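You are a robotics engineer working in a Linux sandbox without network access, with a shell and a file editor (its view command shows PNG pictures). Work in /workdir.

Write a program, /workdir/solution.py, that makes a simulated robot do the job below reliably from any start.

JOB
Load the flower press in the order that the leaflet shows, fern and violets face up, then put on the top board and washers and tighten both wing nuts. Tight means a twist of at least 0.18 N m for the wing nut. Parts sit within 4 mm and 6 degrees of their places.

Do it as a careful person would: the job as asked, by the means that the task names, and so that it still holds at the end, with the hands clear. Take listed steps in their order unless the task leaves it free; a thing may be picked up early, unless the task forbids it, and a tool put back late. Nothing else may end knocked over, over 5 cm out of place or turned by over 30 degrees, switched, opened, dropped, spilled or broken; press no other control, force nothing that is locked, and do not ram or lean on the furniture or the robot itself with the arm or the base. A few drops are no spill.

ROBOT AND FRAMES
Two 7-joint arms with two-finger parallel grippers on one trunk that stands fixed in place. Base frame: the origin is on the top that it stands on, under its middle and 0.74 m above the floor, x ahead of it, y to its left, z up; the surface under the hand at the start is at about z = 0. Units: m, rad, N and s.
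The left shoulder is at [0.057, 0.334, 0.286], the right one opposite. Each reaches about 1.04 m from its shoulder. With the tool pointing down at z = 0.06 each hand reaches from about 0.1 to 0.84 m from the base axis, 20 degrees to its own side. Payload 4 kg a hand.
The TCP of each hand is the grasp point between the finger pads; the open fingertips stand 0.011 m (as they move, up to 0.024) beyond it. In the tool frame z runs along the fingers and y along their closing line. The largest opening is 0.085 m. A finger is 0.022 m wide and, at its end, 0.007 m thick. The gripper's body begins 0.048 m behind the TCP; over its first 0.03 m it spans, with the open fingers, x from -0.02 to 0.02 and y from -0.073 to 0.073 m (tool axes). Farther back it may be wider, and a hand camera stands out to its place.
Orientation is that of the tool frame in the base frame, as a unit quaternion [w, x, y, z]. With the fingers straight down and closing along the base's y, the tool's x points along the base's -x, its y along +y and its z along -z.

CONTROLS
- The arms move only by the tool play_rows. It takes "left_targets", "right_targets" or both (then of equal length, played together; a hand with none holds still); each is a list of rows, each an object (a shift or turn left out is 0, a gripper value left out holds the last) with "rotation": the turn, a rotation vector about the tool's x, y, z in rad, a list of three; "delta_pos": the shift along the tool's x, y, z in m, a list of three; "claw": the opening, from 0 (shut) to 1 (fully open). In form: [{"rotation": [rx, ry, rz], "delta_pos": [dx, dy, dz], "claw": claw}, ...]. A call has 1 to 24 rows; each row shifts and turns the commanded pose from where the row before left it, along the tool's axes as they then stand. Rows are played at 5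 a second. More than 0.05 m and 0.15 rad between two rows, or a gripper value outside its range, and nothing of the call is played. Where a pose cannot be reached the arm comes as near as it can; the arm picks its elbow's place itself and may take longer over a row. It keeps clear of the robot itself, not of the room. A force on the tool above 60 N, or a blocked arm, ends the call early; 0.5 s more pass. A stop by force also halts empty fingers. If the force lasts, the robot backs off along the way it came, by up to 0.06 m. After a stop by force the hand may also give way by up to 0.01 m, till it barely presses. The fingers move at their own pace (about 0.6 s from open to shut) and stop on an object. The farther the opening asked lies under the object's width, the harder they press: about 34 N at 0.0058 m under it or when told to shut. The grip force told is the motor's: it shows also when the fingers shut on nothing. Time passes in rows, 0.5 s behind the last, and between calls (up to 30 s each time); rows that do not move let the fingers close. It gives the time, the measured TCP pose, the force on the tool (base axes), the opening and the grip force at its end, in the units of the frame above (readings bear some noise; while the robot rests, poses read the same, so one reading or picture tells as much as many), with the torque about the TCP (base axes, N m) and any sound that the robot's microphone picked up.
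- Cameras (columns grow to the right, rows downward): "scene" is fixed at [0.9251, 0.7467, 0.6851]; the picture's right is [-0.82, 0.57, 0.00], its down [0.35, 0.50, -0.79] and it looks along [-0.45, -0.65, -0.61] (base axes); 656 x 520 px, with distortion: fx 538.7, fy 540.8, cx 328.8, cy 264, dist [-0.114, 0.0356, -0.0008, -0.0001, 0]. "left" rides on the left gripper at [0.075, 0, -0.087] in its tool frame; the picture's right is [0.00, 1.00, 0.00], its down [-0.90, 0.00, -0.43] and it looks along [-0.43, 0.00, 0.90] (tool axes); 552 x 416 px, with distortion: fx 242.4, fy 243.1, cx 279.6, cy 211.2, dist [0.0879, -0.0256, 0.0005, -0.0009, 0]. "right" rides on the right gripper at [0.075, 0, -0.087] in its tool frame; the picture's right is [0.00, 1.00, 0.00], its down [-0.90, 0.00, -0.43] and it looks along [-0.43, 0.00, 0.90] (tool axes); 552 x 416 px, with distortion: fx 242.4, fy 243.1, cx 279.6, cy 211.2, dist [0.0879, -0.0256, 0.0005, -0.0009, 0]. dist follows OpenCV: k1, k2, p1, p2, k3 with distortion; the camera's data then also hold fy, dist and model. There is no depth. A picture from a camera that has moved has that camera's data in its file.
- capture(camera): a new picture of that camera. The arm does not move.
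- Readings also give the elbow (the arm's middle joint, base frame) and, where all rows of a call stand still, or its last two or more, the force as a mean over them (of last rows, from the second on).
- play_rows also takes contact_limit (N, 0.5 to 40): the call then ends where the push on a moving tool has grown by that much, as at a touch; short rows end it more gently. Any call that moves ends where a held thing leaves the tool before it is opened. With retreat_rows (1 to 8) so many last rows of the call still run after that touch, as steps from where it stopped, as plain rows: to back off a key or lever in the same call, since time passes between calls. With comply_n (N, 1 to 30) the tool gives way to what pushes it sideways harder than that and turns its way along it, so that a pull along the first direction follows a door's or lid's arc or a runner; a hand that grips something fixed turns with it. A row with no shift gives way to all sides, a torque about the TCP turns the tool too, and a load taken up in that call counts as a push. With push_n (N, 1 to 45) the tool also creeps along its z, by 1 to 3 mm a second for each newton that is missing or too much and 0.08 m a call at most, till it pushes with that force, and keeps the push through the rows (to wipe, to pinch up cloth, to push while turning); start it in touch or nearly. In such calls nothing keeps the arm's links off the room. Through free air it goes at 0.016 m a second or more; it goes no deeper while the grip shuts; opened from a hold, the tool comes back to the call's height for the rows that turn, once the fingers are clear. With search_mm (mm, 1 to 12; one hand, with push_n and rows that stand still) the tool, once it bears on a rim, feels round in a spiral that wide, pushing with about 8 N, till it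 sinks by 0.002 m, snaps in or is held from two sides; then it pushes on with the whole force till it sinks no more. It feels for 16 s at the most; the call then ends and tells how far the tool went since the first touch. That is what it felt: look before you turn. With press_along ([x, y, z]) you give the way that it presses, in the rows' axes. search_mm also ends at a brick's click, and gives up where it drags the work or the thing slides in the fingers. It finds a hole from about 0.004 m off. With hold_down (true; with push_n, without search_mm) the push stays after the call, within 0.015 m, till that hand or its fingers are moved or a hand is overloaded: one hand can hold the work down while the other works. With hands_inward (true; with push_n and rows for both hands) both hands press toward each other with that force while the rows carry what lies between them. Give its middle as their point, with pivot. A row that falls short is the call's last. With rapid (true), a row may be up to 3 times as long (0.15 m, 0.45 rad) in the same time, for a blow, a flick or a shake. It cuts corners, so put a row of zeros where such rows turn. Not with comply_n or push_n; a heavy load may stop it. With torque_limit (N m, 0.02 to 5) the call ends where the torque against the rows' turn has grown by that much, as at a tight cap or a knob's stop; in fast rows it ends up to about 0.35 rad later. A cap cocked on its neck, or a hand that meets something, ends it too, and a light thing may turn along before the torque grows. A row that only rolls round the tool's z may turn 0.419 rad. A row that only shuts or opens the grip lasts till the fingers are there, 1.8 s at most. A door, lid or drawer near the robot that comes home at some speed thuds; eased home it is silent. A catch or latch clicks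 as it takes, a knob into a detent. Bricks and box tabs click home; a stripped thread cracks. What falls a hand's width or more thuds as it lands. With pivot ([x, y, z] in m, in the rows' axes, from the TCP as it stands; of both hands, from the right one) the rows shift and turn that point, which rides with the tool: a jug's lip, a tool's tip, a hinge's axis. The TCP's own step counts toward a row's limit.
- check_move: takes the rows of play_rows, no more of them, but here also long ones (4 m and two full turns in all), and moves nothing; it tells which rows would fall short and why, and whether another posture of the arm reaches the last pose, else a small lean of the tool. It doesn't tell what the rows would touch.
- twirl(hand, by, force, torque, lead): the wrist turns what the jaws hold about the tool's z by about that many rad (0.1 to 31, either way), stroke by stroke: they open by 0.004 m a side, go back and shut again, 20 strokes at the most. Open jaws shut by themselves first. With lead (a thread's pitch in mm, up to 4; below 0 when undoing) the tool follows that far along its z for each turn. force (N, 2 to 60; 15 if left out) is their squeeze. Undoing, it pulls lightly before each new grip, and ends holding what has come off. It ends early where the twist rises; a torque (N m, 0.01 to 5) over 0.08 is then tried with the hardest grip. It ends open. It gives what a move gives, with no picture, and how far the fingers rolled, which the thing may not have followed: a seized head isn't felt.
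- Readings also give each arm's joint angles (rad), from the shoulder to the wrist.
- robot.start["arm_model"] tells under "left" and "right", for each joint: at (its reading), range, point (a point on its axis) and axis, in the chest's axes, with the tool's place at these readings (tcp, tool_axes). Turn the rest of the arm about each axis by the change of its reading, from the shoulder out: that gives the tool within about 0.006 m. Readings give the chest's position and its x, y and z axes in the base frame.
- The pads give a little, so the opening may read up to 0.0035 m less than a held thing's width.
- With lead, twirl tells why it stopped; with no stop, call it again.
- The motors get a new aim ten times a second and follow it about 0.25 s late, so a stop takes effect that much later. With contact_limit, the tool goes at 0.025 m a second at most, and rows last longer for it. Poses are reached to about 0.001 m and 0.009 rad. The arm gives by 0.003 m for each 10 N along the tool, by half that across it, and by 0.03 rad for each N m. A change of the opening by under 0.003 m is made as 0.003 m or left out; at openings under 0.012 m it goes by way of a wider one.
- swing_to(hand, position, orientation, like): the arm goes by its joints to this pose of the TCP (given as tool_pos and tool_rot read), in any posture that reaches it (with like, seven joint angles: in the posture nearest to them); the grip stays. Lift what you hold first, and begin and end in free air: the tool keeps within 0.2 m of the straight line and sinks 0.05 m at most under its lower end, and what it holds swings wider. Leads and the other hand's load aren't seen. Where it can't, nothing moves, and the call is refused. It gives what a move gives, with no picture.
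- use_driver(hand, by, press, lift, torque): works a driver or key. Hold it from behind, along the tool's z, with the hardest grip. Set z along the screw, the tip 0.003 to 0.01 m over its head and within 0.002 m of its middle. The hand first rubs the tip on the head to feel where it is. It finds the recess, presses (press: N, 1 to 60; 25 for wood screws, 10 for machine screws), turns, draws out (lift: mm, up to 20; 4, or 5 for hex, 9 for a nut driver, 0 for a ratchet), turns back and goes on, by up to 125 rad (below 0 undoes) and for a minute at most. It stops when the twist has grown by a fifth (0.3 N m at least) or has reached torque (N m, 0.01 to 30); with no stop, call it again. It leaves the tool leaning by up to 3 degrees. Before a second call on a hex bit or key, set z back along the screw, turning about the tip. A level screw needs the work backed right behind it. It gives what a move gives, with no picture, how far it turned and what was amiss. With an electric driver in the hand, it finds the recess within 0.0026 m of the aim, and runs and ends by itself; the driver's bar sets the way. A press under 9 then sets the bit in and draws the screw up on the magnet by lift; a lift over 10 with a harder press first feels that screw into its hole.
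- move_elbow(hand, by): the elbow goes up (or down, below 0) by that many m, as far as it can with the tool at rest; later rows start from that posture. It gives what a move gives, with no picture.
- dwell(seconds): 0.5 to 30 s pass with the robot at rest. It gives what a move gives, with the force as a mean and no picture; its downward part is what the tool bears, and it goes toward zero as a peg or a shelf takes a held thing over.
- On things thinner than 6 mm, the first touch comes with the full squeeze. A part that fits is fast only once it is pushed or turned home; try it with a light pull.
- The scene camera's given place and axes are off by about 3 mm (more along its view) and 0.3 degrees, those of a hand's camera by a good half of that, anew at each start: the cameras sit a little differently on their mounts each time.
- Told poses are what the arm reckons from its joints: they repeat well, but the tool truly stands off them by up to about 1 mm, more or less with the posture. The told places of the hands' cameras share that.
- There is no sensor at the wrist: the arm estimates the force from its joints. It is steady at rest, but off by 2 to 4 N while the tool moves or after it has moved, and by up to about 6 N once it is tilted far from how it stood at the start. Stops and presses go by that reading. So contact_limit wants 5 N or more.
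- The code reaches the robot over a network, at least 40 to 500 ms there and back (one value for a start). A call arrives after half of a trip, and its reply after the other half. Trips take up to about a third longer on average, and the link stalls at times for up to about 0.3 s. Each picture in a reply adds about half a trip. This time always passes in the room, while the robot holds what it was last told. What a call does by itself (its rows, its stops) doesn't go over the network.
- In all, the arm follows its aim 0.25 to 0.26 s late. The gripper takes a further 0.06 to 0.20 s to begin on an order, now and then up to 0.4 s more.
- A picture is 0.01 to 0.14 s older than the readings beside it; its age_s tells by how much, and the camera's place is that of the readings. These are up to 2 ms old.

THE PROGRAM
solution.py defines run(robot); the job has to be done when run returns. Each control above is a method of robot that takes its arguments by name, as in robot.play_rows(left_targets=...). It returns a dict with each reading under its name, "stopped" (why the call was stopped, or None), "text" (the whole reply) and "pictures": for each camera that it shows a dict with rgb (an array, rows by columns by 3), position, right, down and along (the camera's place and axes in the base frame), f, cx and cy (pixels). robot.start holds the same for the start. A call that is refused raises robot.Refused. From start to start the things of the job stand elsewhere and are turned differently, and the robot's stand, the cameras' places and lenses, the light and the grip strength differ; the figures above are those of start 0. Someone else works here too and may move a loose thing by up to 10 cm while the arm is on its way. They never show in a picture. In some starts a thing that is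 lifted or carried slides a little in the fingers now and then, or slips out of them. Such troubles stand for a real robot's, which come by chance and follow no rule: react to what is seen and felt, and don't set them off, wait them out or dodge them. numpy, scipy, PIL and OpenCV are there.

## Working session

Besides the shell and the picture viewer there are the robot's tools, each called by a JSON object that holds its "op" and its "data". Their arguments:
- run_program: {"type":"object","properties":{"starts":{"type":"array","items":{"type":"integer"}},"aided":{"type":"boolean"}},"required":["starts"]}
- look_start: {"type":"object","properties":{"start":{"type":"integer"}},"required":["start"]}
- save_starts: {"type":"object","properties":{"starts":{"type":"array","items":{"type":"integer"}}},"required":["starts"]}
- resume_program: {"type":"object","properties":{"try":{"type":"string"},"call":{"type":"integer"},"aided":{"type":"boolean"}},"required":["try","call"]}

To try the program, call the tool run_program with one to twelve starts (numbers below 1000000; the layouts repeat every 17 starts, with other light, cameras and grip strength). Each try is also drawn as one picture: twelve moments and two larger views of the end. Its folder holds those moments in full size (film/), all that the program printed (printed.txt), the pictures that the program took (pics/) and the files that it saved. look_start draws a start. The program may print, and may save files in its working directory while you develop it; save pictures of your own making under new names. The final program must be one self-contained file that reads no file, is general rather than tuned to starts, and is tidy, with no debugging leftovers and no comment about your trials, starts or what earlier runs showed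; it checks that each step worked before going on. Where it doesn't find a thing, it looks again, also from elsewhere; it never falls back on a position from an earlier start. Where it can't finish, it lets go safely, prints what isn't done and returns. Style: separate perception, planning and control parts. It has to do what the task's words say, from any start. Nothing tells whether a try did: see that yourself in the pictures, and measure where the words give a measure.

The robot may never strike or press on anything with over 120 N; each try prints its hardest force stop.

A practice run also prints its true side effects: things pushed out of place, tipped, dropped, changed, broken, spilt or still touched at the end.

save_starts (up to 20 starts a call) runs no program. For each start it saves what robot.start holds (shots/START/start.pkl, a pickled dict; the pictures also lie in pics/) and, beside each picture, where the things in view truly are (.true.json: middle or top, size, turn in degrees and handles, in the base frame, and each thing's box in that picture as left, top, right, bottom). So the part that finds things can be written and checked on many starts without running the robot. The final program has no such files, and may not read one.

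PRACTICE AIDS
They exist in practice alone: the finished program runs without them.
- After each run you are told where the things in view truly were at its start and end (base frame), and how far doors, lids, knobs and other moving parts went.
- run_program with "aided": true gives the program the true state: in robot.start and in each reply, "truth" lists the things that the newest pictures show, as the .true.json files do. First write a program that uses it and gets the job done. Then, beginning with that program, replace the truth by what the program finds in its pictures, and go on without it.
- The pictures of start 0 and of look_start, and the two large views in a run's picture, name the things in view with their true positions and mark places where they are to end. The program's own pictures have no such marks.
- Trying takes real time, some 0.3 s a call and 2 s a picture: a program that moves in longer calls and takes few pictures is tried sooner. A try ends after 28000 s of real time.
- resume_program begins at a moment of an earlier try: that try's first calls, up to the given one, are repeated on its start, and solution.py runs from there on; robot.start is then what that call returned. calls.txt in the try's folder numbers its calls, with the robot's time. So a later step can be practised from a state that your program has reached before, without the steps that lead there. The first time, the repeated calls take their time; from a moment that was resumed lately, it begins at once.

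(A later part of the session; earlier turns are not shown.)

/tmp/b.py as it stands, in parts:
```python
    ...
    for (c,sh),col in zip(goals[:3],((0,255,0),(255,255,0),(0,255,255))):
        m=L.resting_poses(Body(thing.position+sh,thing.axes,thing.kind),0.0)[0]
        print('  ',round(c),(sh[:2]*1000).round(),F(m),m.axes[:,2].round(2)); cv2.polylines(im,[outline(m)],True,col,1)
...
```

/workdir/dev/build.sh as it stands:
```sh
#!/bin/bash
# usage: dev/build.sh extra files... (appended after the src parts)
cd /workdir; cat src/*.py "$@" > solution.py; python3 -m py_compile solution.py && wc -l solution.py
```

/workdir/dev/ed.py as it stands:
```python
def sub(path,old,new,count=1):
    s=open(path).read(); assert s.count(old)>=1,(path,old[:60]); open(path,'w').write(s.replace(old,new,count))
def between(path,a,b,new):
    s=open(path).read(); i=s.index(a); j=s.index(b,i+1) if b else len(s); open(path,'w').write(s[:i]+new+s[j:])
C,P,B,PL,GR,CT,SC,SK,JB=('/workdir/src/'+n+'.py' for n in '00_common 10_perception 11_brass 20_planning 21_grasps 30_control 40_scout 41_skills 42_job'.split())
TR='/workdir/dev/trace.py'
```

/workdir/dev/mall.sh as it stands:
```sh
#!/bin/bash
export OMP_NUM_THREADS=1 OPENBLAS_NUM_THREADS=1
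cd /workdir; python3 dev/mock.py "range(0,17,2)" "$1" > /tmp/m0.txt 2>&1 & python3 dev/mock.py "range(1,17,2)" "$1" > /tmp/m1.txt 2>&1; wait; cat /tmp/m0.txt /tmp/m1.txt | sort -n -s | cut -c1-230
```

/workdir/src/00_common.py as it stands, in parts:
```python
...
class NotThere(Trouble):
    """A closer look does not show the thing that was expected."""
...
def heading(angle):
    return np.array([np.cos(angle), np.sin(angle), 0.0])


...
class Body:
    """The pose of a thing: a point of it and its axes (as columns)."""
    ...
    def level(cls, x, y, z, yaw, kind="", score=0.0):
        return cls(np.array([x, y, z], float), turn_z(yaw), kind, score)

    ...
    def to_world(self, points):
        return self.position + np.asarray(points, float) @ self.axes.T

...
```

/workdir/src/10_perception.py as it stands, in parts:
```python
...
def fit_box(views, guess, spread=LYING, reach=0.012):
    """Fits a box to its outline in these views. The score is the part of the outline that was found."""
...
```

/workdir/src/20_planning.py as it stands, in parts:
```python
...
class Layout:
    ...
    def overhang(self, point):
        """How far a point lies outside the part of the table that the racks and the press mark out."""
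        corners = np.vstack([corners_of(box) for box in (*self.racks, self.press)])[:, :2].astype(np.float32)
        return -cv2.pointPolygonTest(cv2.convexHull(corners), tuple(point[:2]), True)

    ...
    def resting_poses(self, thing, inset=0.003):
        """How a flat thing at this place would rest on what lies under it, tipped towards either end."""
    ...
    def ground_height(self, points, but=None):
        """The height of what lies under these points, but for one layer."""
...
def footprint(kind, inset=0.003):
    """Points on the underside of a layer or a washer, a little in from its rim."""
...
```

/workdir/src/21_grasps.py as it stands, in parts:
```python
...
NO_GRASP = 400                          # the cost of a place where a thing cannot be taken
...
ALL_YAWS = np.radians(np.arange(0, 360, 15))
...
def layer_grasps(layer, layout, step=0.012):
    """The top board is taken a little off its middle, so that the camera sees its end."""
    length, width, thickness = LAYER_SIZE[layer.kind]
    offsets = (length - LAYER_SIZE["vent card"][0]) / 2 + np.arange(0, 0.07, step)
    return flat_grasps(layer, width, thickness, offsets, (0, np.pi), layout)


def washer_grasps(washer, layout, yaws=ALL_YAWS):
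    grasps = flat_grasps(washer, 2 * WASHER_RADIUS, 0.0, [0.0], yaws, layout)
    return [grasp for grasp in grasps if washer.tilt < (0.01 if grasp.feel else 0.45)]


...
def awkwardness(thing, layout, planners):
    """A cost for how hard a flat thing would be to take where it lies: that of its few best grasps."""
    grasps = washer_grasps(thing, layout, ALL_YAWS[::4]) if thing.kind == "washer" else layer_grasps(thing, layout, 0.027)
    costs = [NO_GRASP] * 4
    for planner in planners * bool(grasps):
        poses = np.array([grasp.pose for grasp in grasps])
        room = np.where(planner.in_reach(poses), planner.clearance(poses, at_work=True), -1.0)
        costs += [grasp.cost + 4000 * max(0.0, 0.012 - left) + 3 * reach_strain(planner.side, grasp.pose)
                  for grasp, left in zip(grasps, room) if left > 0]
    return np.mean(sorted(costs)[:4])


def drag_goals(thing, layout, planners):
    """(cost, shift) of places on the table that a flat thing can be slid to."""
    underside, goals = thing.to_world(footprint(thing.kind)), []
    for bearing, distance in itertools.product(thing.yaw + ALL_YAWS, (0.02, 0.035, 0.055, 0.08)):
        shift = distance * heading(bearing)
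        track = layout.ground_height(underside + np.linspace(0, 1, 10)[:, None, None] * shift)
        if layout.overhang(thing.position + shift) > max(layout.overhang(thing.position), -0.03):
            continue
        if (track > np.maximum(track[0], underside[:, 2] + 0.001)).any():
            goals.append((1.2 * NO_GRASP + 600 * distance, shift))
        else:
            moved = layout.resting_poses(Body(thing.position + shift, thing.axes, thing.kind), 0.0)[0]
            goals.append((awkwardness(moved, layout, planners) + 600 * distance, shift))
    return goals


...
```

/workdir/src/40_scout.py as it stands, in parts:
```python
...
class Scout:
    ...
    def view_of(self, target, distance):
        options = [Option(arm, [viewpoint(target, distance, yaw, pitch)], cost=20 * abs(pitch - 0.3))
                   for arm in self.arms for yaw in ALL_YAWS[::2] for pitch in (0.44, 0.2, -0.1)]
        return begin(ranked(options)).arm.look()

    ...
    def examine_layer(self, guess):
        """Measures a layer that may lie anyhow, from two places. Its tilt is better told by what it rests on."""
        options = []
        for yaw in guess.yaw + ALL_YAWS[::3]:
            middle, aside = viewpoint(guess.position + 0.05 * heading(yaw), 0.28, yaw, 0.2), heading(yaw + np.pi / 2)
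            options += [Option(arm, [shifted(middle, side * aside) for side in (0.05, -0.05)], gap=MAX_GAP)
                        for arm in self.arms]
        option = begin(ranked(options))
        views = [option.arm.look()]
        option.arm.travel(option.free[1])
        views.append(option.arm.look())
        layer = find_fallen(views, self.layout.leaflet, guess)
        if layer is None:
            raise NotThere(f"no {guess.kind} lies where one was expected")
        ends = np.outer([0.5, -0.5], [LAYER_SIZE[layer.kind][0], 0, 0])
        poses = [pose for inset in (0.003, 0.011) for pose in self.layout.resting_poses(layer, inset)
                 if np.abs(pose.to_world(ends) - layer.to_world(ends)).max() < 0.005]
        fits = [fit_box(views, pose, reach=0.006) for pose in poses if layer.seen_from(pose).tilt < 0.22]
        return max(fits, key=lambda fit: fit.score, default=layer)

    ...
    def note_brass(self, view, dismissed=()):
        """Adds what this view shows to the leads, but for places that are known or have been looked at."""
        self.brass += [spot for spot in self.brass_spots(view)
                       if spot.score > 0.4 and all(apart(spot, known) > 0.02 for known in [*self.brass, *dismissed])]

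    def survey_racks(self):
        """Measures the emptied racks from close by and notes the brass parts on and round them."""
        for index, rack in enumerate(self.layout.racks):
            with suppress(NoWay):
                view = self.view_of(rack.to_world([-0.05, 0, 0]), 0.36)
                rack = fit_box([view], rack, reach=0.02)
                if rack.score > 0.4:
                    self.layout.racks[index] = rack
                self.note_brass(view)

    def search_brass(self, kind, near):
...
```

View /workdir/dev/a.png

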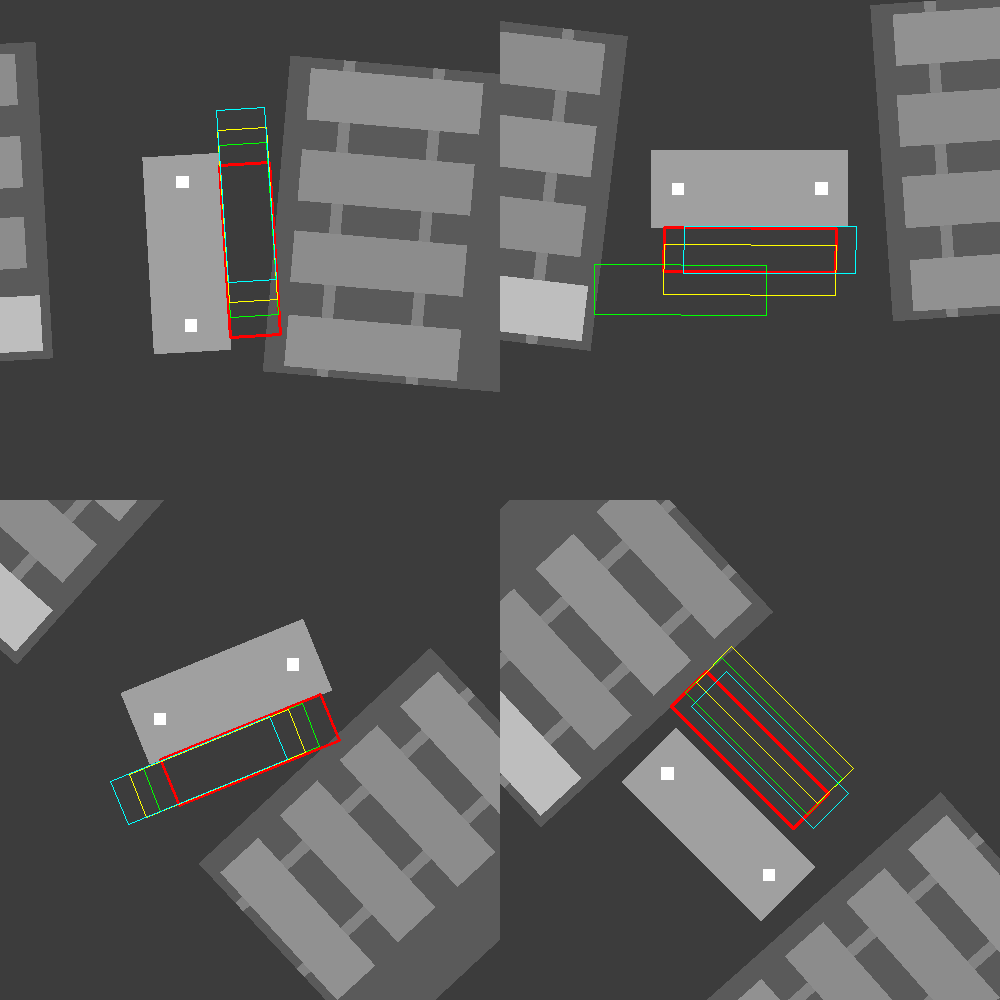

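```bash
cd /workdir && python3 - <<'EOF'
exec(open('/workdir/dev/ed.py').read())
sub(GR,'''    grasps = washer_grasps(thing, layout, ALL_YAWS[::4]) if thing.kind == "washer" else layer_grasps(thing, layout, 0.027)
''','''    is_washer = thing.kind == "washer"
    grasps = washer_grasps(thing, layout, ALL_YAWS[::4]) if is_washer else layer_grasps(thing, layout, 0.027)
''')
sub(GR,'''    underside, goals = thing.to_world(footprint(thing.kind)), []
    for bearing, distance in itertools.product(thing.yaw + ALL_YAWS, (0.02, 0.035, 0.055, 0.08)):
        shift = distance * heading(bearing)
        track = layout.ground_height(underside + np.linspace(0, 1, 10)[:, None, None] * shift)
        if layout.overhang(thing.position + shift) > max(layout.overhang(thing.position), -0.03):
            continue
        if (track > np.maximum(track[0], underside[:, 2] + 0.001)).any():
            goals.append((1.2 * NO_GRASP + 600 * distance, shift))
        else:
            moved = layout.resting_poses(Body(thing.position + shift, thing.axes, thing.kind), 0.0)[0]
            goals.append((awkwardness(moved, layout, planners) + 600 * distance, shift))
''','''    points, goals = footprint(thing.kind), []
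    underside = thing.to_world(points)
    for bearing, distance in itertools.product(thing.yaw + ALL_YAWS, (0.025, 0.04, 0.06, 0.08)):
        shift = distance * heading(bearing)
        place = thing.position + shift
        track = layout.ground_height(underside + np.linspace(0, 1, 10)[:, None, None] * shift)
        if layout.overhang(place) > max(layout.overhang(thing.position), -0.03):
            continue
        if (track > np.maximum(track[0], underside[:, 2] + 0.001)).any():
            goals.append((1.2 * NO_GRASP + 600 * distance, shift))
        else:
            moved = Body.level(*place[:2], np.median(track[-1]) - points[0, 2], thing.yaw, thing.kind)
            goals.append((awkwardness(moved, layout, planners) + 600 * distance + 10000 * np.std(track[-1]), shift))
''')
EOF
dev/build.sh; sed -i 's/m=L.resting_poses(Body(thing.position+sh,thing.axes,thing.kind),0.0)\[0\]/m=Body.level(*(thing.position+sh)[:2],0.002,thing.yaw,thing.kind)/' /tmp/b.py; python3 /tmp/b.py
```

```text
2781 solution.py
040_start12 now 400
   206 [80.  5.] <vent card [570.1 -70.1   2. ] y3.8 t0.0 s0.00> [0. 0. 1.]
   245 [60.  4.] <vent card [550.2 -71.4   2. ] y3.8 t0.0 s0.00> [0. 0. 1.]
   428 [25.  2.] <vent card [515.2 -73.7   2. ] y3.8 t0.0 s0.00> [0. 0. 1.]
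040_start4 now 400
   112 [-25.   0.] <vent card [364.2 -19.3   2. ] y89.9 t0.0 s0.00> [0. 0. 1.]
   112 [-24.  -6.] <vent card [365.  -25.7   2. ] y89.9 t0.0 s0.00> [0. 0. 1.]
   112 [-24.   7.] <vent card [365.1 -12.8   2. ] y89.9 t0.0 s0.00> [0. 0. 1.]
040_start5 now 400
   149 [-36.  48.] <fern blotter [321.3  18.    2. ] y112.2 t0.0 s0.00> [0. 0. 1.]
   156 [-48.  64.] <fern blotter [309.2  33.9   2. ] y112.2 t0.0 s0.00> [0. 0. 1.]
   203 [-30.  74.] <fern blotter [327.4  44.3   2. ] y112.2 t0.0 s0.00> [0. 0. 1.]
040_start13 now 400
   110 [ -0. -25.] <fern blotter [519.3 -35.3   2. ] y45.0 t0.0 s0.00> [0. 0. 1.]
   111 [  6. -24.] <fern blotter [525.8 -34.4   2. ] y45.0 t0.0 s0.00> [0. 0. 1.]
   112 [ 13. -22.] <fern blotter [531.8 -32.    2. ] y45.0 t0.0 s0.00> [0. 0. 1.]
```

View /workdir/dev/a.png

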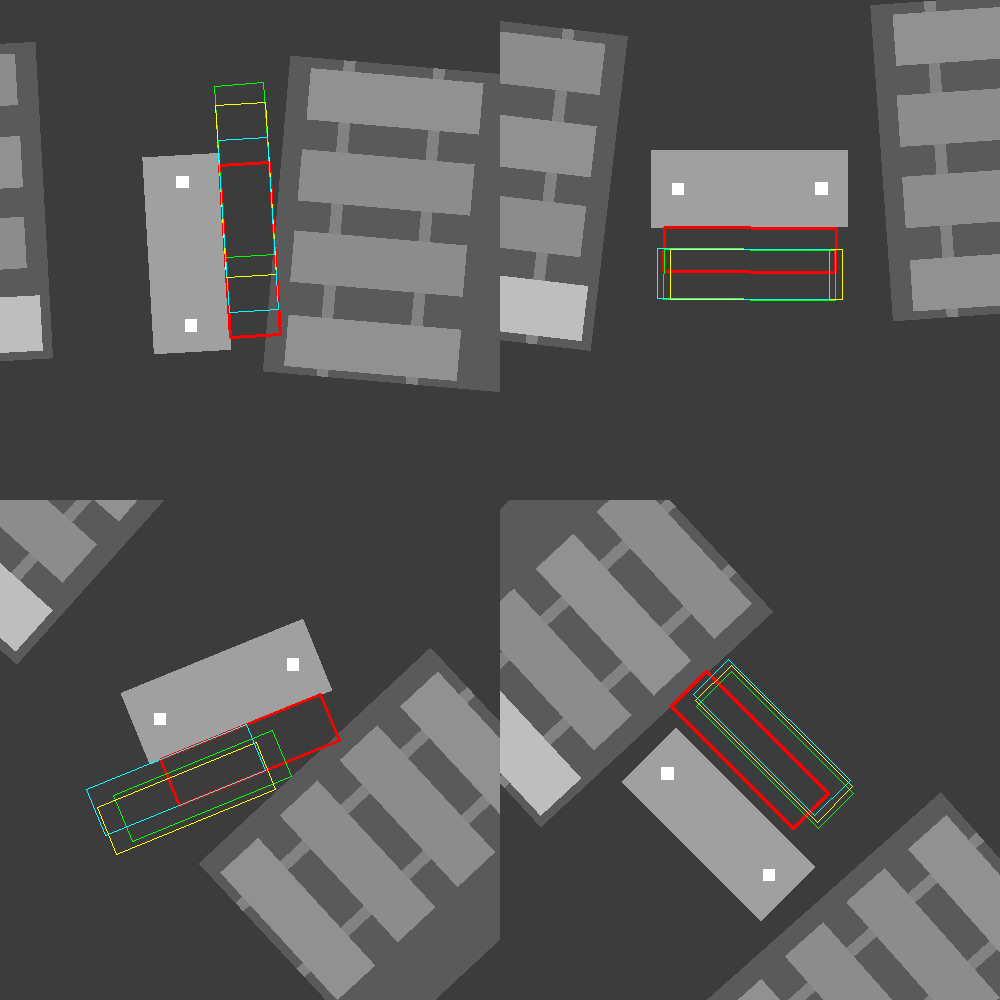

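```bash
cd /workdir && python3 - <<'EOF'
exec(open('/workdir/dev/ed.py').read())
sub(SC,'''            raise NotThere(f"no {guess.kind} lies where one was expected")
''','''            raise NotThere(f"no {guess.kind} lies where one was expected")
        for rack in self.layout.racks:
            self.measure_rack(rack, views, 0.5)
''')
sub(SC,'''        for index, rack in enumerate(self.layout.racks):
            with suppress(NoWay):
                view = self.view_of(rack.to_world([-0.05, 0, 0]), 0.36)
                rack = fit_box([view], rack, reach=0.02)
                if rack.score > 0.4:
                    self.layout.racks[index] = rack
                self.note_brass(view)
''','''        for rack in self.layout.racks:
            with suppress(NoWay):
                view = self.view_of(rack.to_world([-0.05, 0, 0]), 0.36)
                self.measure_rack(rack, [view], 0.4)
                self.note_brass(view)
''')
sub(SC,'''    def survey_racks(self):
''','''    def measure_rack(self, rack, views, least_score):
        found = fit_box(views, rack, reach=0.018)
        if found.score > least_score:
            rack.position, rack.axes = found.position, found.axes

    def survey_racks(self):
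''')
EOF
dev/build.sh; python3 dev/lint.py; time dev/mall.sh "[100]"
```

```text
2786 solution.py
undefined set()
unused set()
unknown attrs set()
long lines 0
0 100 BAD t260 cpu6 chk40 sw0 y0.55 ['drop', 'feel'] ['  File "<string>", line 2742, in persist', '  File "<string>", line 2068, in survey_again', '  File "<string>", line 378, in find_leaflet', "AttributeError: 'View' object has 
1 100 ok  t839 cpu17 chk86 sw0 y0.58 ['drop', 'feel'] []
2 100 BAD t193 cpu20 chk31 sw0 y0.38 ['drop'] ['  File "<string>", line 2742, in persist', '  File "<string>", line 2068, in survey_again', '  File "<string>", line 378, in find_leaflet', "AttributeError: 'View' object has no attr
3 100 BAD t333 cpu7 chk47 sw0 y0.43 ['drop', 'feel'] ['  File "<string>", line 2742, in persist', '  File "<string>", line 2068, in survey_again', '  File "<string>", line 378, in find_leaflet', "AttributeError: 'View' object has 
4 100 BAD t299 cpu6 chk41 sw0 y0.53 ['drop'] ['  File "<string>", line 2742, in persist', '  File "<string>", line 2068, in survey_again', '  File "<string>", line 378, in find_leaflet', "AttributeError: 'View' object has no attri
5 100 BAD t139 cpu3 chk21 sw0 y0.51 ['drop', 'feel'] ['  File "<string>", line 2742, in persist', '  File "<string>", line 2068, in survey_again', '  File "<string>", line 378, in find_leaflet', "AttributeError: 'View' object has 
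6 100 BAD t338 cpu7 chk48 sw0 y0.51 ['drop', 'feel'] ['  File "<string>", line 2742, in persist', '  File "<string>", line 2068, in survey_again', '  File "<string>", line 378, in find_leaflet', "AttributeError: 'View' object has 
7 100 BAD t167 cpu3 chk24 sw0 y0.38 ['drop', 'feel'] ['  File "<string>", line 2742, in persist', '  File "<string>", line 2068, in survey_again', '  File "<string>", line 378, in find_leaflet', "AttributeError: 'View' object has 
8 100 BAD t142 cpu3 chk22 sw0 y0.38 ['drop'] ['  File "<string>", line 2742, in persist', '  File "<string>", line 2068, in survey_again', '  File "<string>", line 378, in find_leaflet', "AttributeError: 'View' object has no attri
9 100 BAD t159 cpu4 chk31 sw0 y0.51 ['NoWay:work_free', 'drop'] ['  File "<string>", line 2742, in persist', '  File "<string>", line 2068, in survey_again', '  File "<string>", line 378, in find_leaflet', "AttributeError: 'View' 
10 100 ok  t920 cpu24 chk99 sw0 y0.52 ['drop'] []
11 100 BAD t292 cpu6 chk41 sw0 y0.45 ['drop'] ['  File "<string>", line 2742, in persist', '  File "<string>", line 2068, in survey_again', '  File "<string>", line 378, in find_leaflet', "AttributeError: 'View' object has no attr
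12 100 BAD t249 cpu6 chk36 sw0 y0.53 ['drop', 'feel'] ['  File "<string>", line 2742, in persist', '  File "<string>", line 2068, in survey_again', '  File "<string>", line 378, in find_leaflet', "AttributeError: 'View' object has
13 100 BAD t316 cpu8 chk47 sw0 y0.51 ['drop', 'feel'] ['  File "<string>", line 2742, in persist', '  File "<string>", line 2068, in survey_again', '  File "<string>", line 378, in find_leaflet', "AttributeError: 'View' object has
14 100 BAD t137 cpu3 chk21 sw0 y0.50 ['drop'] ['  File "<string>", line 2742, in persist', '  File "<string>", line 2068, in survey_again', '  File "<string>", line 378, in find_leaflet', "AttributeError: 'View' object has no attr
15 100 ok  t902 cpu22 chk96 sw0 y0.60 ['drop', 'feel'] []
16 100 BAD t141 cpu4 chk22 sw0 y0.51 ['drop', 'feel'] ['  File "<string>", line 2742, in persist', '  File "<string>", line 2068, in survey_again', '  File "<string>", line 378, in find_leaflet', "AttributeError: 'View' object has
real	1m21.139s
user	2m30.561s
sys	0m0.122s
```

```bash
cd /workdir && cat src/30_control.py
```

```text
# ======================================================================================
# Control: the arms
# ======================================================================================

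MAX_ROWS = 24
TOUCH_FORCE = 7.0
PRELOAD = 0.0007                     # how far under the ground sliding fingertips are aimed
TIGHT_TWIST = 0.35                   # twice what the job asks for, as the reading is rough
LOOSE_TWIST = 0.10
FEELING_STEP = 0.08
MOST_STROKES = 24
MOST_OPTIONS = 30
PARK_BEARING, PARK_DISTANCE = 0.8, 0.38
PARK_JOINTS = [-PARK_BEARING, 0.16, 0.0, 1.51, 0.0, 1.47, 0.0]


def rows_along(poses):
    """Rows for play_rows that lead through these poses."""
    axes = tool_axes(poses)
    return [{"delta_pos": (axes[i].T @ (poses[i + 1, :3] - poses[i, :3])).tolist(),
             "rotation": Rotation.from_matrix(axes[i].T @ axes[i + 1]).as_rotvec().tolist()}
            for i in range(len(poses) - 1)]


class Arm:
    """One arm with its camera. Rows are relative to the commanded pose, so that pose is tracked here."""

    def __init__(self, robot, name, readings, layout):
        self.robot, self.name, self.readings, self.layout = robot, name, readings, layout
        self.side = SIDES[name]
        self.kinematics = Kinematics(readings["arm_model"][name], readings["chest position"])
        self.offset = np.zeros(3)       # from the tool's readings to where its camera's told place puts it
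        self.command = np.zeros(6)
        self.command = self.pose
        self.mount = np.zeros(6)        # how the camera sits off its told place
        self.held = None                # what the fingers hold, in tool axes
        self.parked = False
        self.attempt = 0                # how often the present step has failed
        self.other = None

    def reading(self, name):
        return self.readings[f"{self.name}_{name}"]

    @property
    def pose(self):
        w, x, y, z = self.reading("tool_rot")
        axes = Rotation.from_quat([x, y, z, w]).as_matrix()
        return tool_pose(self.reading("tool_pos") + self.offset, axes, self.command[3])

    @property
    def frame(self):
        return tool_frame(self.pose)

    @property
    def gap(self):
        return self.reading("finger_gap")

    @property
    def grips(self):
        return self.reading("finger_force") > 3

    @property
    def twist(self):
        return self.reading("wrist_torque")[2]

    @property
    def joints(self):
        return np.array(self.reading("joint angles"))

    @property
    def roll(self):
        return np.pi - self.joints[6]

    def capsules(self):
        """The arm as it stands, for the other arm to keep clear of."""
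        frame, root, spheres = self.frame, shoulder(self.side), hand_spheres(self.gap)[:-4]
        elbow, wrist = np.array(self.reading("elbow")), frame.to_world([0, 0, -HAND_LENGTH])
        links = [(root * [1, 1, 0], root, 0.048), (root, elbow, 0.047), (elbow, wrist, 0.047),
                 (wrist, frame.to_world([0, 0, -0.17]), 0.047)]
        return links + [(at, at, radius) for at, radius in zip(frame.to_world(spheres[:, :3]), spheres[:, 3])]

    def planner(self, gap=None, alone=False):
        """A planner for this arm; alone, it assumes that the other arm will be parked."""
        others, root = self.other.capsules(), shoulder(-self.side)
        if alone:
            others = [others[0], (root, root + [0.09, 0.0, 0.41], 0.05)]
        load = self.held if self.held and self.held.kind in LAYER_SIZE else None
        return Planner(self.side, self.kinematics, self.layout, others, gap or self.gap, load)

    def look(self):
        view = View(self.robot.capture(camera=self.name)["pictures"][self.name])
        view.tool = TOOL_IN_CAMERA.carried_by(view.camera)
        correction = 0.5 * (view.tool.position - self.pose[:3])
        self.offset, self.command = self.offset + correction, shifted(self.command, correction)
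        view.camera = view.camera.moved(self.mount[:3], self.mount[3:])
        return view.behind(*(view.tool.to_world(part) for part in finger_parts(self.gap)))

    def call(self, control, **arguments):
        try:
            reply = getattr(self.robot, control)(**arguments)
        except self.robot.Refused as refusal:
            raise Trouble(f"the {self.name} arm refused {control}: {refusal}") from refusal
        self.readings.update(reply)
        stopped = reply["stopped"] or ""
        arm = self.other if f"{self.other.name} hand" in stopped else self
        if arm.held and "left the tool" in stopped:
            kind, arm.held, self.command = arm.held.kind, None, self.pose
            raise Trouble(f"the {kind} slipped out of the {arm.name} hand")
        return reply

    def play(self, rows, **options):
        return self.call("play_rows", **{f"{self.name}_targets": rows}, **options)

    def move(self, waypoints, gap=None, step=ROW_SHIFT, **options):
        """Moves along straight legs. Returns why the move was stopped, or None."""
        self.parked = False
        poses = path_poses([self.command, *waypoints], step)
        if len(poses) == 1:
            poses = np.array([self.command, waypoints[-1]])
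        rows = rows_along(poses)
        if gap is not None:
            rows[0]["claw"] = gap / MAX_GAP
        for first in range(0, len(rows), MAX_ROWS):
            stopped = self.play(rows[first:first + MAX_ROWS], **options)["stopped"]
            self.command = poses[min(first + MAX_ROWS, len(rows))].copy()
            error = self.pose - self.command
            if stopped or np.linalg.norm(error[:3]) > 0.012 or np.abs(error[3:]).max() > 0.06:
                self.command = self.pose
                return stopped or "it fell short"
        self.command += error * np.repeat([0.9 if np.linalg.norm(error[:3]) > 0.0015 else 0.5, 0.3], 3)
        return None

    def go(self, *poses, gap=None, **options):
        """Goes straight through these nearby poses."""
        stopped = self.move([near_to(self.command, pose) for pose in poses], gap, **options)
        if stopped:
            raise Trouble(f"the {self.name} arm was stopped: {stopped}")

    def rise(self, height, gap=None):
        self.go(raised(self.command, height), gap=gap)

    def get_clear(self):
        """Lifts the hand off the table, aslant if the way straight up is barred."""
        for aside in [np.zeros(3), *ring(0.04, 0, 8)]:
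            goal = shifted(self.command, aside + (TRAVEL_HEIGHT - self.command[2]) * UP)
            if self.command[2] < TRAVEL_HEIGHT - 0.015 and (not aside.any() or self.can_follow([goal])):
                self.move([goal])

    def settle(self, pose):
        """Goes to a nearby pose as exactly as the arm can."""
        for _ in range(5):
            self.go(pose)
            error = self.pose - near_to(self.command, pose)
            if np.linalg.norm(error[:2]) < 0.0005 and abs(error[3]) < 0.006:
                break

    def lower(self, pose, step=0.005):
        """Goes down to a nearby pose, but stops at a touch. Returns how far above that pose it is."""
        self.move([near_to(self.command, pose)], step=step, contact_limit=TOUCH_FORCE)
        return self.pose[2] - pose[2]

    def feel_round(self):
        """Presses down lightly and searches in a spiral till what the hand holds sinks in."""
        self.play([{}, {}], push_n=4, search_mm=5, press_along=(-UP @ self.frame.axes).tolist())
        self.command = self.pose

    def can_follow(self, waypoints):
        """Asks the robot whether the arm would get along this way."""
        coarseness = max(1.0, path_rows([self.command, *waypoints]) / 18)
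        poses = path_poses([self.command, *waypoints], ROW_SHIFT * coarseness, ROW_TURN * coarseness)
        return len(poses) == 1 or "every row is in reach" in self.robot.check_move(
            **{f"{self.name}_targets": rows_along(poses)})["text"]

    def approaches(self, free, work=(), gap=None, alone=False):
        return self.planner(max(self.gap, gap or 0.0), alone).approaches(self.command, self.joints, free, work)

    def travel(self, *free, work=(), gap=None):
        """Goes to the first of these poses by a free way, and such that it can go on to the others and to the work."""
        self.lift_elbow()
        for waypoints in self.approaches(free, work, gap):
            if self.can_follow(waypoints):
                stopped = self.move(waypoints, gap)
                if stopped:
                    raise Trouble(f"the {self.name} arm was stopped: {stopped}")
                return
        raise NoWay(f"the {self.name} arm finds no free way")

    def lift_elbow(self):
        """Brings an elbow that has swung aside back up."""
        sag = reference_posture(self.side, self.pose[None])[0][0] - self.reading("elbow")
        if np.linalg.norm(sag) > 0.08 and sag[2] > 0.01 and self.pose[2] > 0.08:
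            self.call("move_elbow", hand=self.name, by=float(sag[2]))
            self.command = self.pose

    def park(self, on_its_own=False):
        """Takes the hand up and aside, out of the other hand's way and of the scene camera's view."""
        if self.parked:
            return
        bearing = self.side * PARK_BEARING
        place = (shoulder(self.side) + PARK_DISTANCE * heading(bearing)) * [1, 1, 0] + HIGH_TRAVEL * UP
        for roll in (np.clip(self.roll, 2.0, 2 * np.pi - 2.0), np.pi, self.roll):
            with suppress(NoWay):
                self.travel(np.array([*place, bearing + self.side * roll, 0, 0]))
                self.parked = True
                return
        if on_its_own or self.other.parked:
            self.swing_to(np.array([*place, bearing + self.side * np.pi, 0, 0]))
            self.parked = True
        else:
            self.other.park(on_its_own=True)
            self.park()

    def swing_to(self, pose):
        """Gets out of a posture from which no way is found: up above everything, then over by the joints."""
        self.move([raised(self.command, max(0.0, HIGH_TRAVEL - self.command[2]))])
        if self.command[2] < HIGH_TRAVEL - 0.03:
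            raise NoWay(f"the {self.name} arm cannot get out of the way")
        x, y, z, w = Rotation.from_matrix(tool_axes(pose)).as_quat()
        self.call("swing_to", hand=self.name, position=pose[:3].tolist(), orientation=[w, x, y, z], like=PARK_JOINTS)
        self.command = self.pose

    def set_gap(self, gap):
        self.play([{"claw": gap / MAX_GAP}])

    def shut(self, width, squeeze=0.0, pause=0):
        """Closes the fingers on something of this width, in small steps so as not to knock it away."""
        gaps = max(squeeze, width - 0.0043) + 0.0031 * np.arange(3, -1, -1)
        gaps = [*gaps[gaps < self.gap - 0.003], squeeze]
        if self.play([row for gap in gaps for row in [{"claw": gap / MAX_GAP}] + [{}] * pause])["stopped"]:
            self.set_gap(squeeze)
        self.play([{}, {}])

    def straddle(self, grasp):
        """Goes down to a grasp from just above it, with open fingers."""
        self.go(raised(grasp.pose, 0.022), gap=grasp.opening)
        self.settle(raised(grasp.pose, 0.022))
        if self.lower(raised(grasp.pose, 0.003 * grasp.feel)) > 0.003:
            self.rise(0.05)
            raise Trouble("the fingers met something")

    def close_on(self, grasp, thing):
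        """Takes hold. For a thin thing on level ground, the fingertips slide on that ground as they shut."""
        self.straddle(grasp)
        if grasp.feel:
            self.lower(raised(grasp.pose, -0.009), step=0.0015)
            self.rise(fingertip_depth(grasp.width) - fingertip_depth(grasp.opening) - PRELOAD)
        self.shut(grasp.width, grasp.squeeze, pause=3 * grasp.feel)
        self.hold(thing, grasp.pinch)
        if grasp.feel:
            self.go(raised(self.command, 0.006), step=0.002)
        if abs(self.gap - grasp.width) > 0.004 or not self.grips:
            self.held = None
            self.set_gap(grasp.opening)
            self.rise(0.05)
            raise BadGrip("the fingers did not shut on it squarely")

    def take_over(self, pose, width):
        """Goes in along the fingers and shuts them on what the other hand holds."""
        self.settle(backed(pose, 0.035))
        blocked = self.move([near_to(self.command, pose)], step=0.005, contact_limit=TOUCH_FORCE)
        if not blocked:
            self.shut(width)
        if blocked or abs(self.gap - width) > 0.003:
            self.set_gap(width + 0.014)
            self.go(backed(self.command, 0.07))
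            raise Trouble("the hand did not get hold of what the other one offered")

    def sweep(self, start, end):
        """Goes down round a thing with open fingers and pushes it along the ground."""
        self.go(raised(start, 0.022))
        if self.lower(start) < 0.003:
            self.move([near_to(self.command, end)], step=0.005, contact_limit=TOUCH_FORCE)
            self.go(shifted(self.command, 0.004 * unit(start[:3] - end[:3])))
        self.rise(0.06)

    def drag(self, start, end):
        """Sets the shut fingertips on a flat thing and slides it, slowly enough for them to follow a slope."""
        self.go(raised(start, 0.022))
        if self.lower(raised(start, -0.012), step=0.003) < 0.024:
            self.move([shifted(self.command, end[:3] - start[:3])], step=0.0018, push_n=1.3 * TOUCH_FORCE)
            self.command = self.pose
        self.rise(0.06)

    def spin(self, angle, gap=None, step=0.4, **options):
        """Sets the fingers, then turns them clockwise about their axis. Returns why that was stopped, or None."""
        count = int(np.ceil(abs(angle) / step))
        rows = [{"claw": gap / MAX_GAP}] if gap is not None else []
        stopped = self.play(rows + [{"rotation": [0.0, 0.0, angle / count]}] * count, **options)["stopped"]
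        self.command[3] -= angle / 2 if stopped else angle
        if stopped:
            self.command = self.pose
        return stopped

    def feels_tight(self, room, idle):
        """Turns on against a nut in small steps. Returns whether it bears well over the twist that is asked for."""
        twists = [0.0]
        for _ in range(int(room / FEELING_STEP)):
            self.spin(FEELING_STEP)
            twists.append(self.twist - idle)
            if twists[-1] > 1.5 * TIGHT_TWIST or min(twists[-2:]) > TIGHT_TWIST:
                return True
            if len(twists) > 3 and np.mean(twists[-3:]) < LOOSE_TWIST:
                break
        return False

    def turn_tight(self, first_stroke):
        """Turns the nut between the fingers by half turns, pushing its wings, till it is tight."""
        last_yaw, idle = self.command[3] - first_stroke, [self.twist]
        for _ in range(MOST_STROKES):
            if self.command[3] < last_yaw + 0.1:
                if self.spin(self.command[3] - last_yaw - np.pi, NUT_GAP):
                    raise Trouble("the hand cannot turn back round the wing nut")
                idle.append(self.twist)
            resisted = self.spin(self.command[3] - last_yaw, 0.0, torque_limit=TIGHT_TWIST)
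            if self.gap < HUB_RADIUS:
                raise NotThere("there is no wing nut between the fingers")
            if resisted or self.gap > 2 * HUB_RADIUS + 0.0015 or self.twist - np.median(idle) > 2 * LOOSE_TWIST:
                if self.feels_tight(self.command[3] - last_yaw + FEELING_TURN, np.median(idle)):
                    return
            else:
                idle.append(self.twist)
        raise Trouble("the wing nut does not get tight")

    def hold(self, thing, pinch):
        """Notes what the fingers have shut on; they have centred it."""
        held = thing.seen_from(self.frame)
        held.position = held.position - [0, held.to_world(pinch * UP)[1], 0]
        if thing.kind == "washer":
            held = held.moved(np.zeros(3), np.arctan2(*(held.axes.T @ [-1, 0, 0])[1::-1]) * UP)
        elif thing.kind == "wing nut" and by_its_foot(held):
            flat = np.cross(UP, held.axes.T @ [0, np.sign(held.axes[1, 2]), 0])
            held = held.moved(pinch * UP, flat).moved(-pinch * UP, np.zeros(3))
        self.held = held

    def note_miss(self):
        """The held part has come down on a stud's tip, which tells how far from the camera it really is."""
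        part = self.held.carried_by(self.frame)
        ray = middle_of(part) - self.frame.to_world(CAMERA_OFFSET)
        part.position = part.position + ray / ray[2] * np.clip(STUD_TOP - 0.0005 - part.position[2], -0.005, 0.005)
        self.held = part.seen_from(self.frame)

    def let_go(self, spare=0.014):
        self.held = None
        self.set_gap(min(MAX_GAP, self.gap + spare))
        self.play([{}])


@dataclass(eq=False)
class Option:
    """One way to do a step. It begins at the first of the free poses and goes on to those at the work."""
    arm: Arm
    free: list
    work: list = field(default_factory=list)
    cost: float = 0.0
    gap: float = None
    detail: object = None


def ranked(options, together=False):
    """Yields the options whose poses the arms can take, the best first.

    Each new attempt at a step favours other arms and yaws than the one before.
    """
    @cache
    def planner(arm, gap):
        return arm.planner(gap, alone=not together)

    def price(option):
        arm = option.arm
        poses = option.free + option.work
        variety = 8 * min(arm.attempt, 3) * np.cos(poses[-1][3] + arm.side + 2.4 * arm.attempt)
        return (option.cost + variety + planner(arm, option.gap).effort(arm.command, arm.roll, option.free or poses[:1])
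                + reach_strain(arm.side, poses[-1]) + 15 * (arm.parked and not arm.other.parked))

    for option in sorted(options, key=price):
        checks = planner(option.arm, option.gap)
        if all(checks.allows(np.array(poses), poses is option.work) for poses in (option.free, option.work) if poses):
            yield option


def feasible(options, together=False):
    """Yields those of these options that the arm has a way to. It does not try again near where it has failed."""
    failed = []
    for option in options:
        arm, ends = option.arm, np.array(option.free + option.work)[[0, -1]]
        if any(other is arm and all(map(alike, ends, poses)) for other, poses in failed):
            continue
        if (next(arm.approaches(option.free, option.work, option.gap, not (together or arm.other.parked)), None)
                if option.free else arm.planner(option.gap).can_work(arm.command, arm.joints, option.work)):
            yield option
        failed.append((arm, ends))
        if len(failed) > MOST_OPTIONS:
            return


def begin(options, together=False):
    """Takes an arm to the beginning of the first of these options that it can get to, and returns that one.

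    The other arm is parked first, unless the two are to work together.
    """
    for option in feasible(options, together):
        with suppress(NoWay):
            if not together:
                option.arm.other.park()
            option.arm.travel(*option.free, work=option.work, gap=option.gap)
            return option
    raise NoWay("no arm can get there")
```

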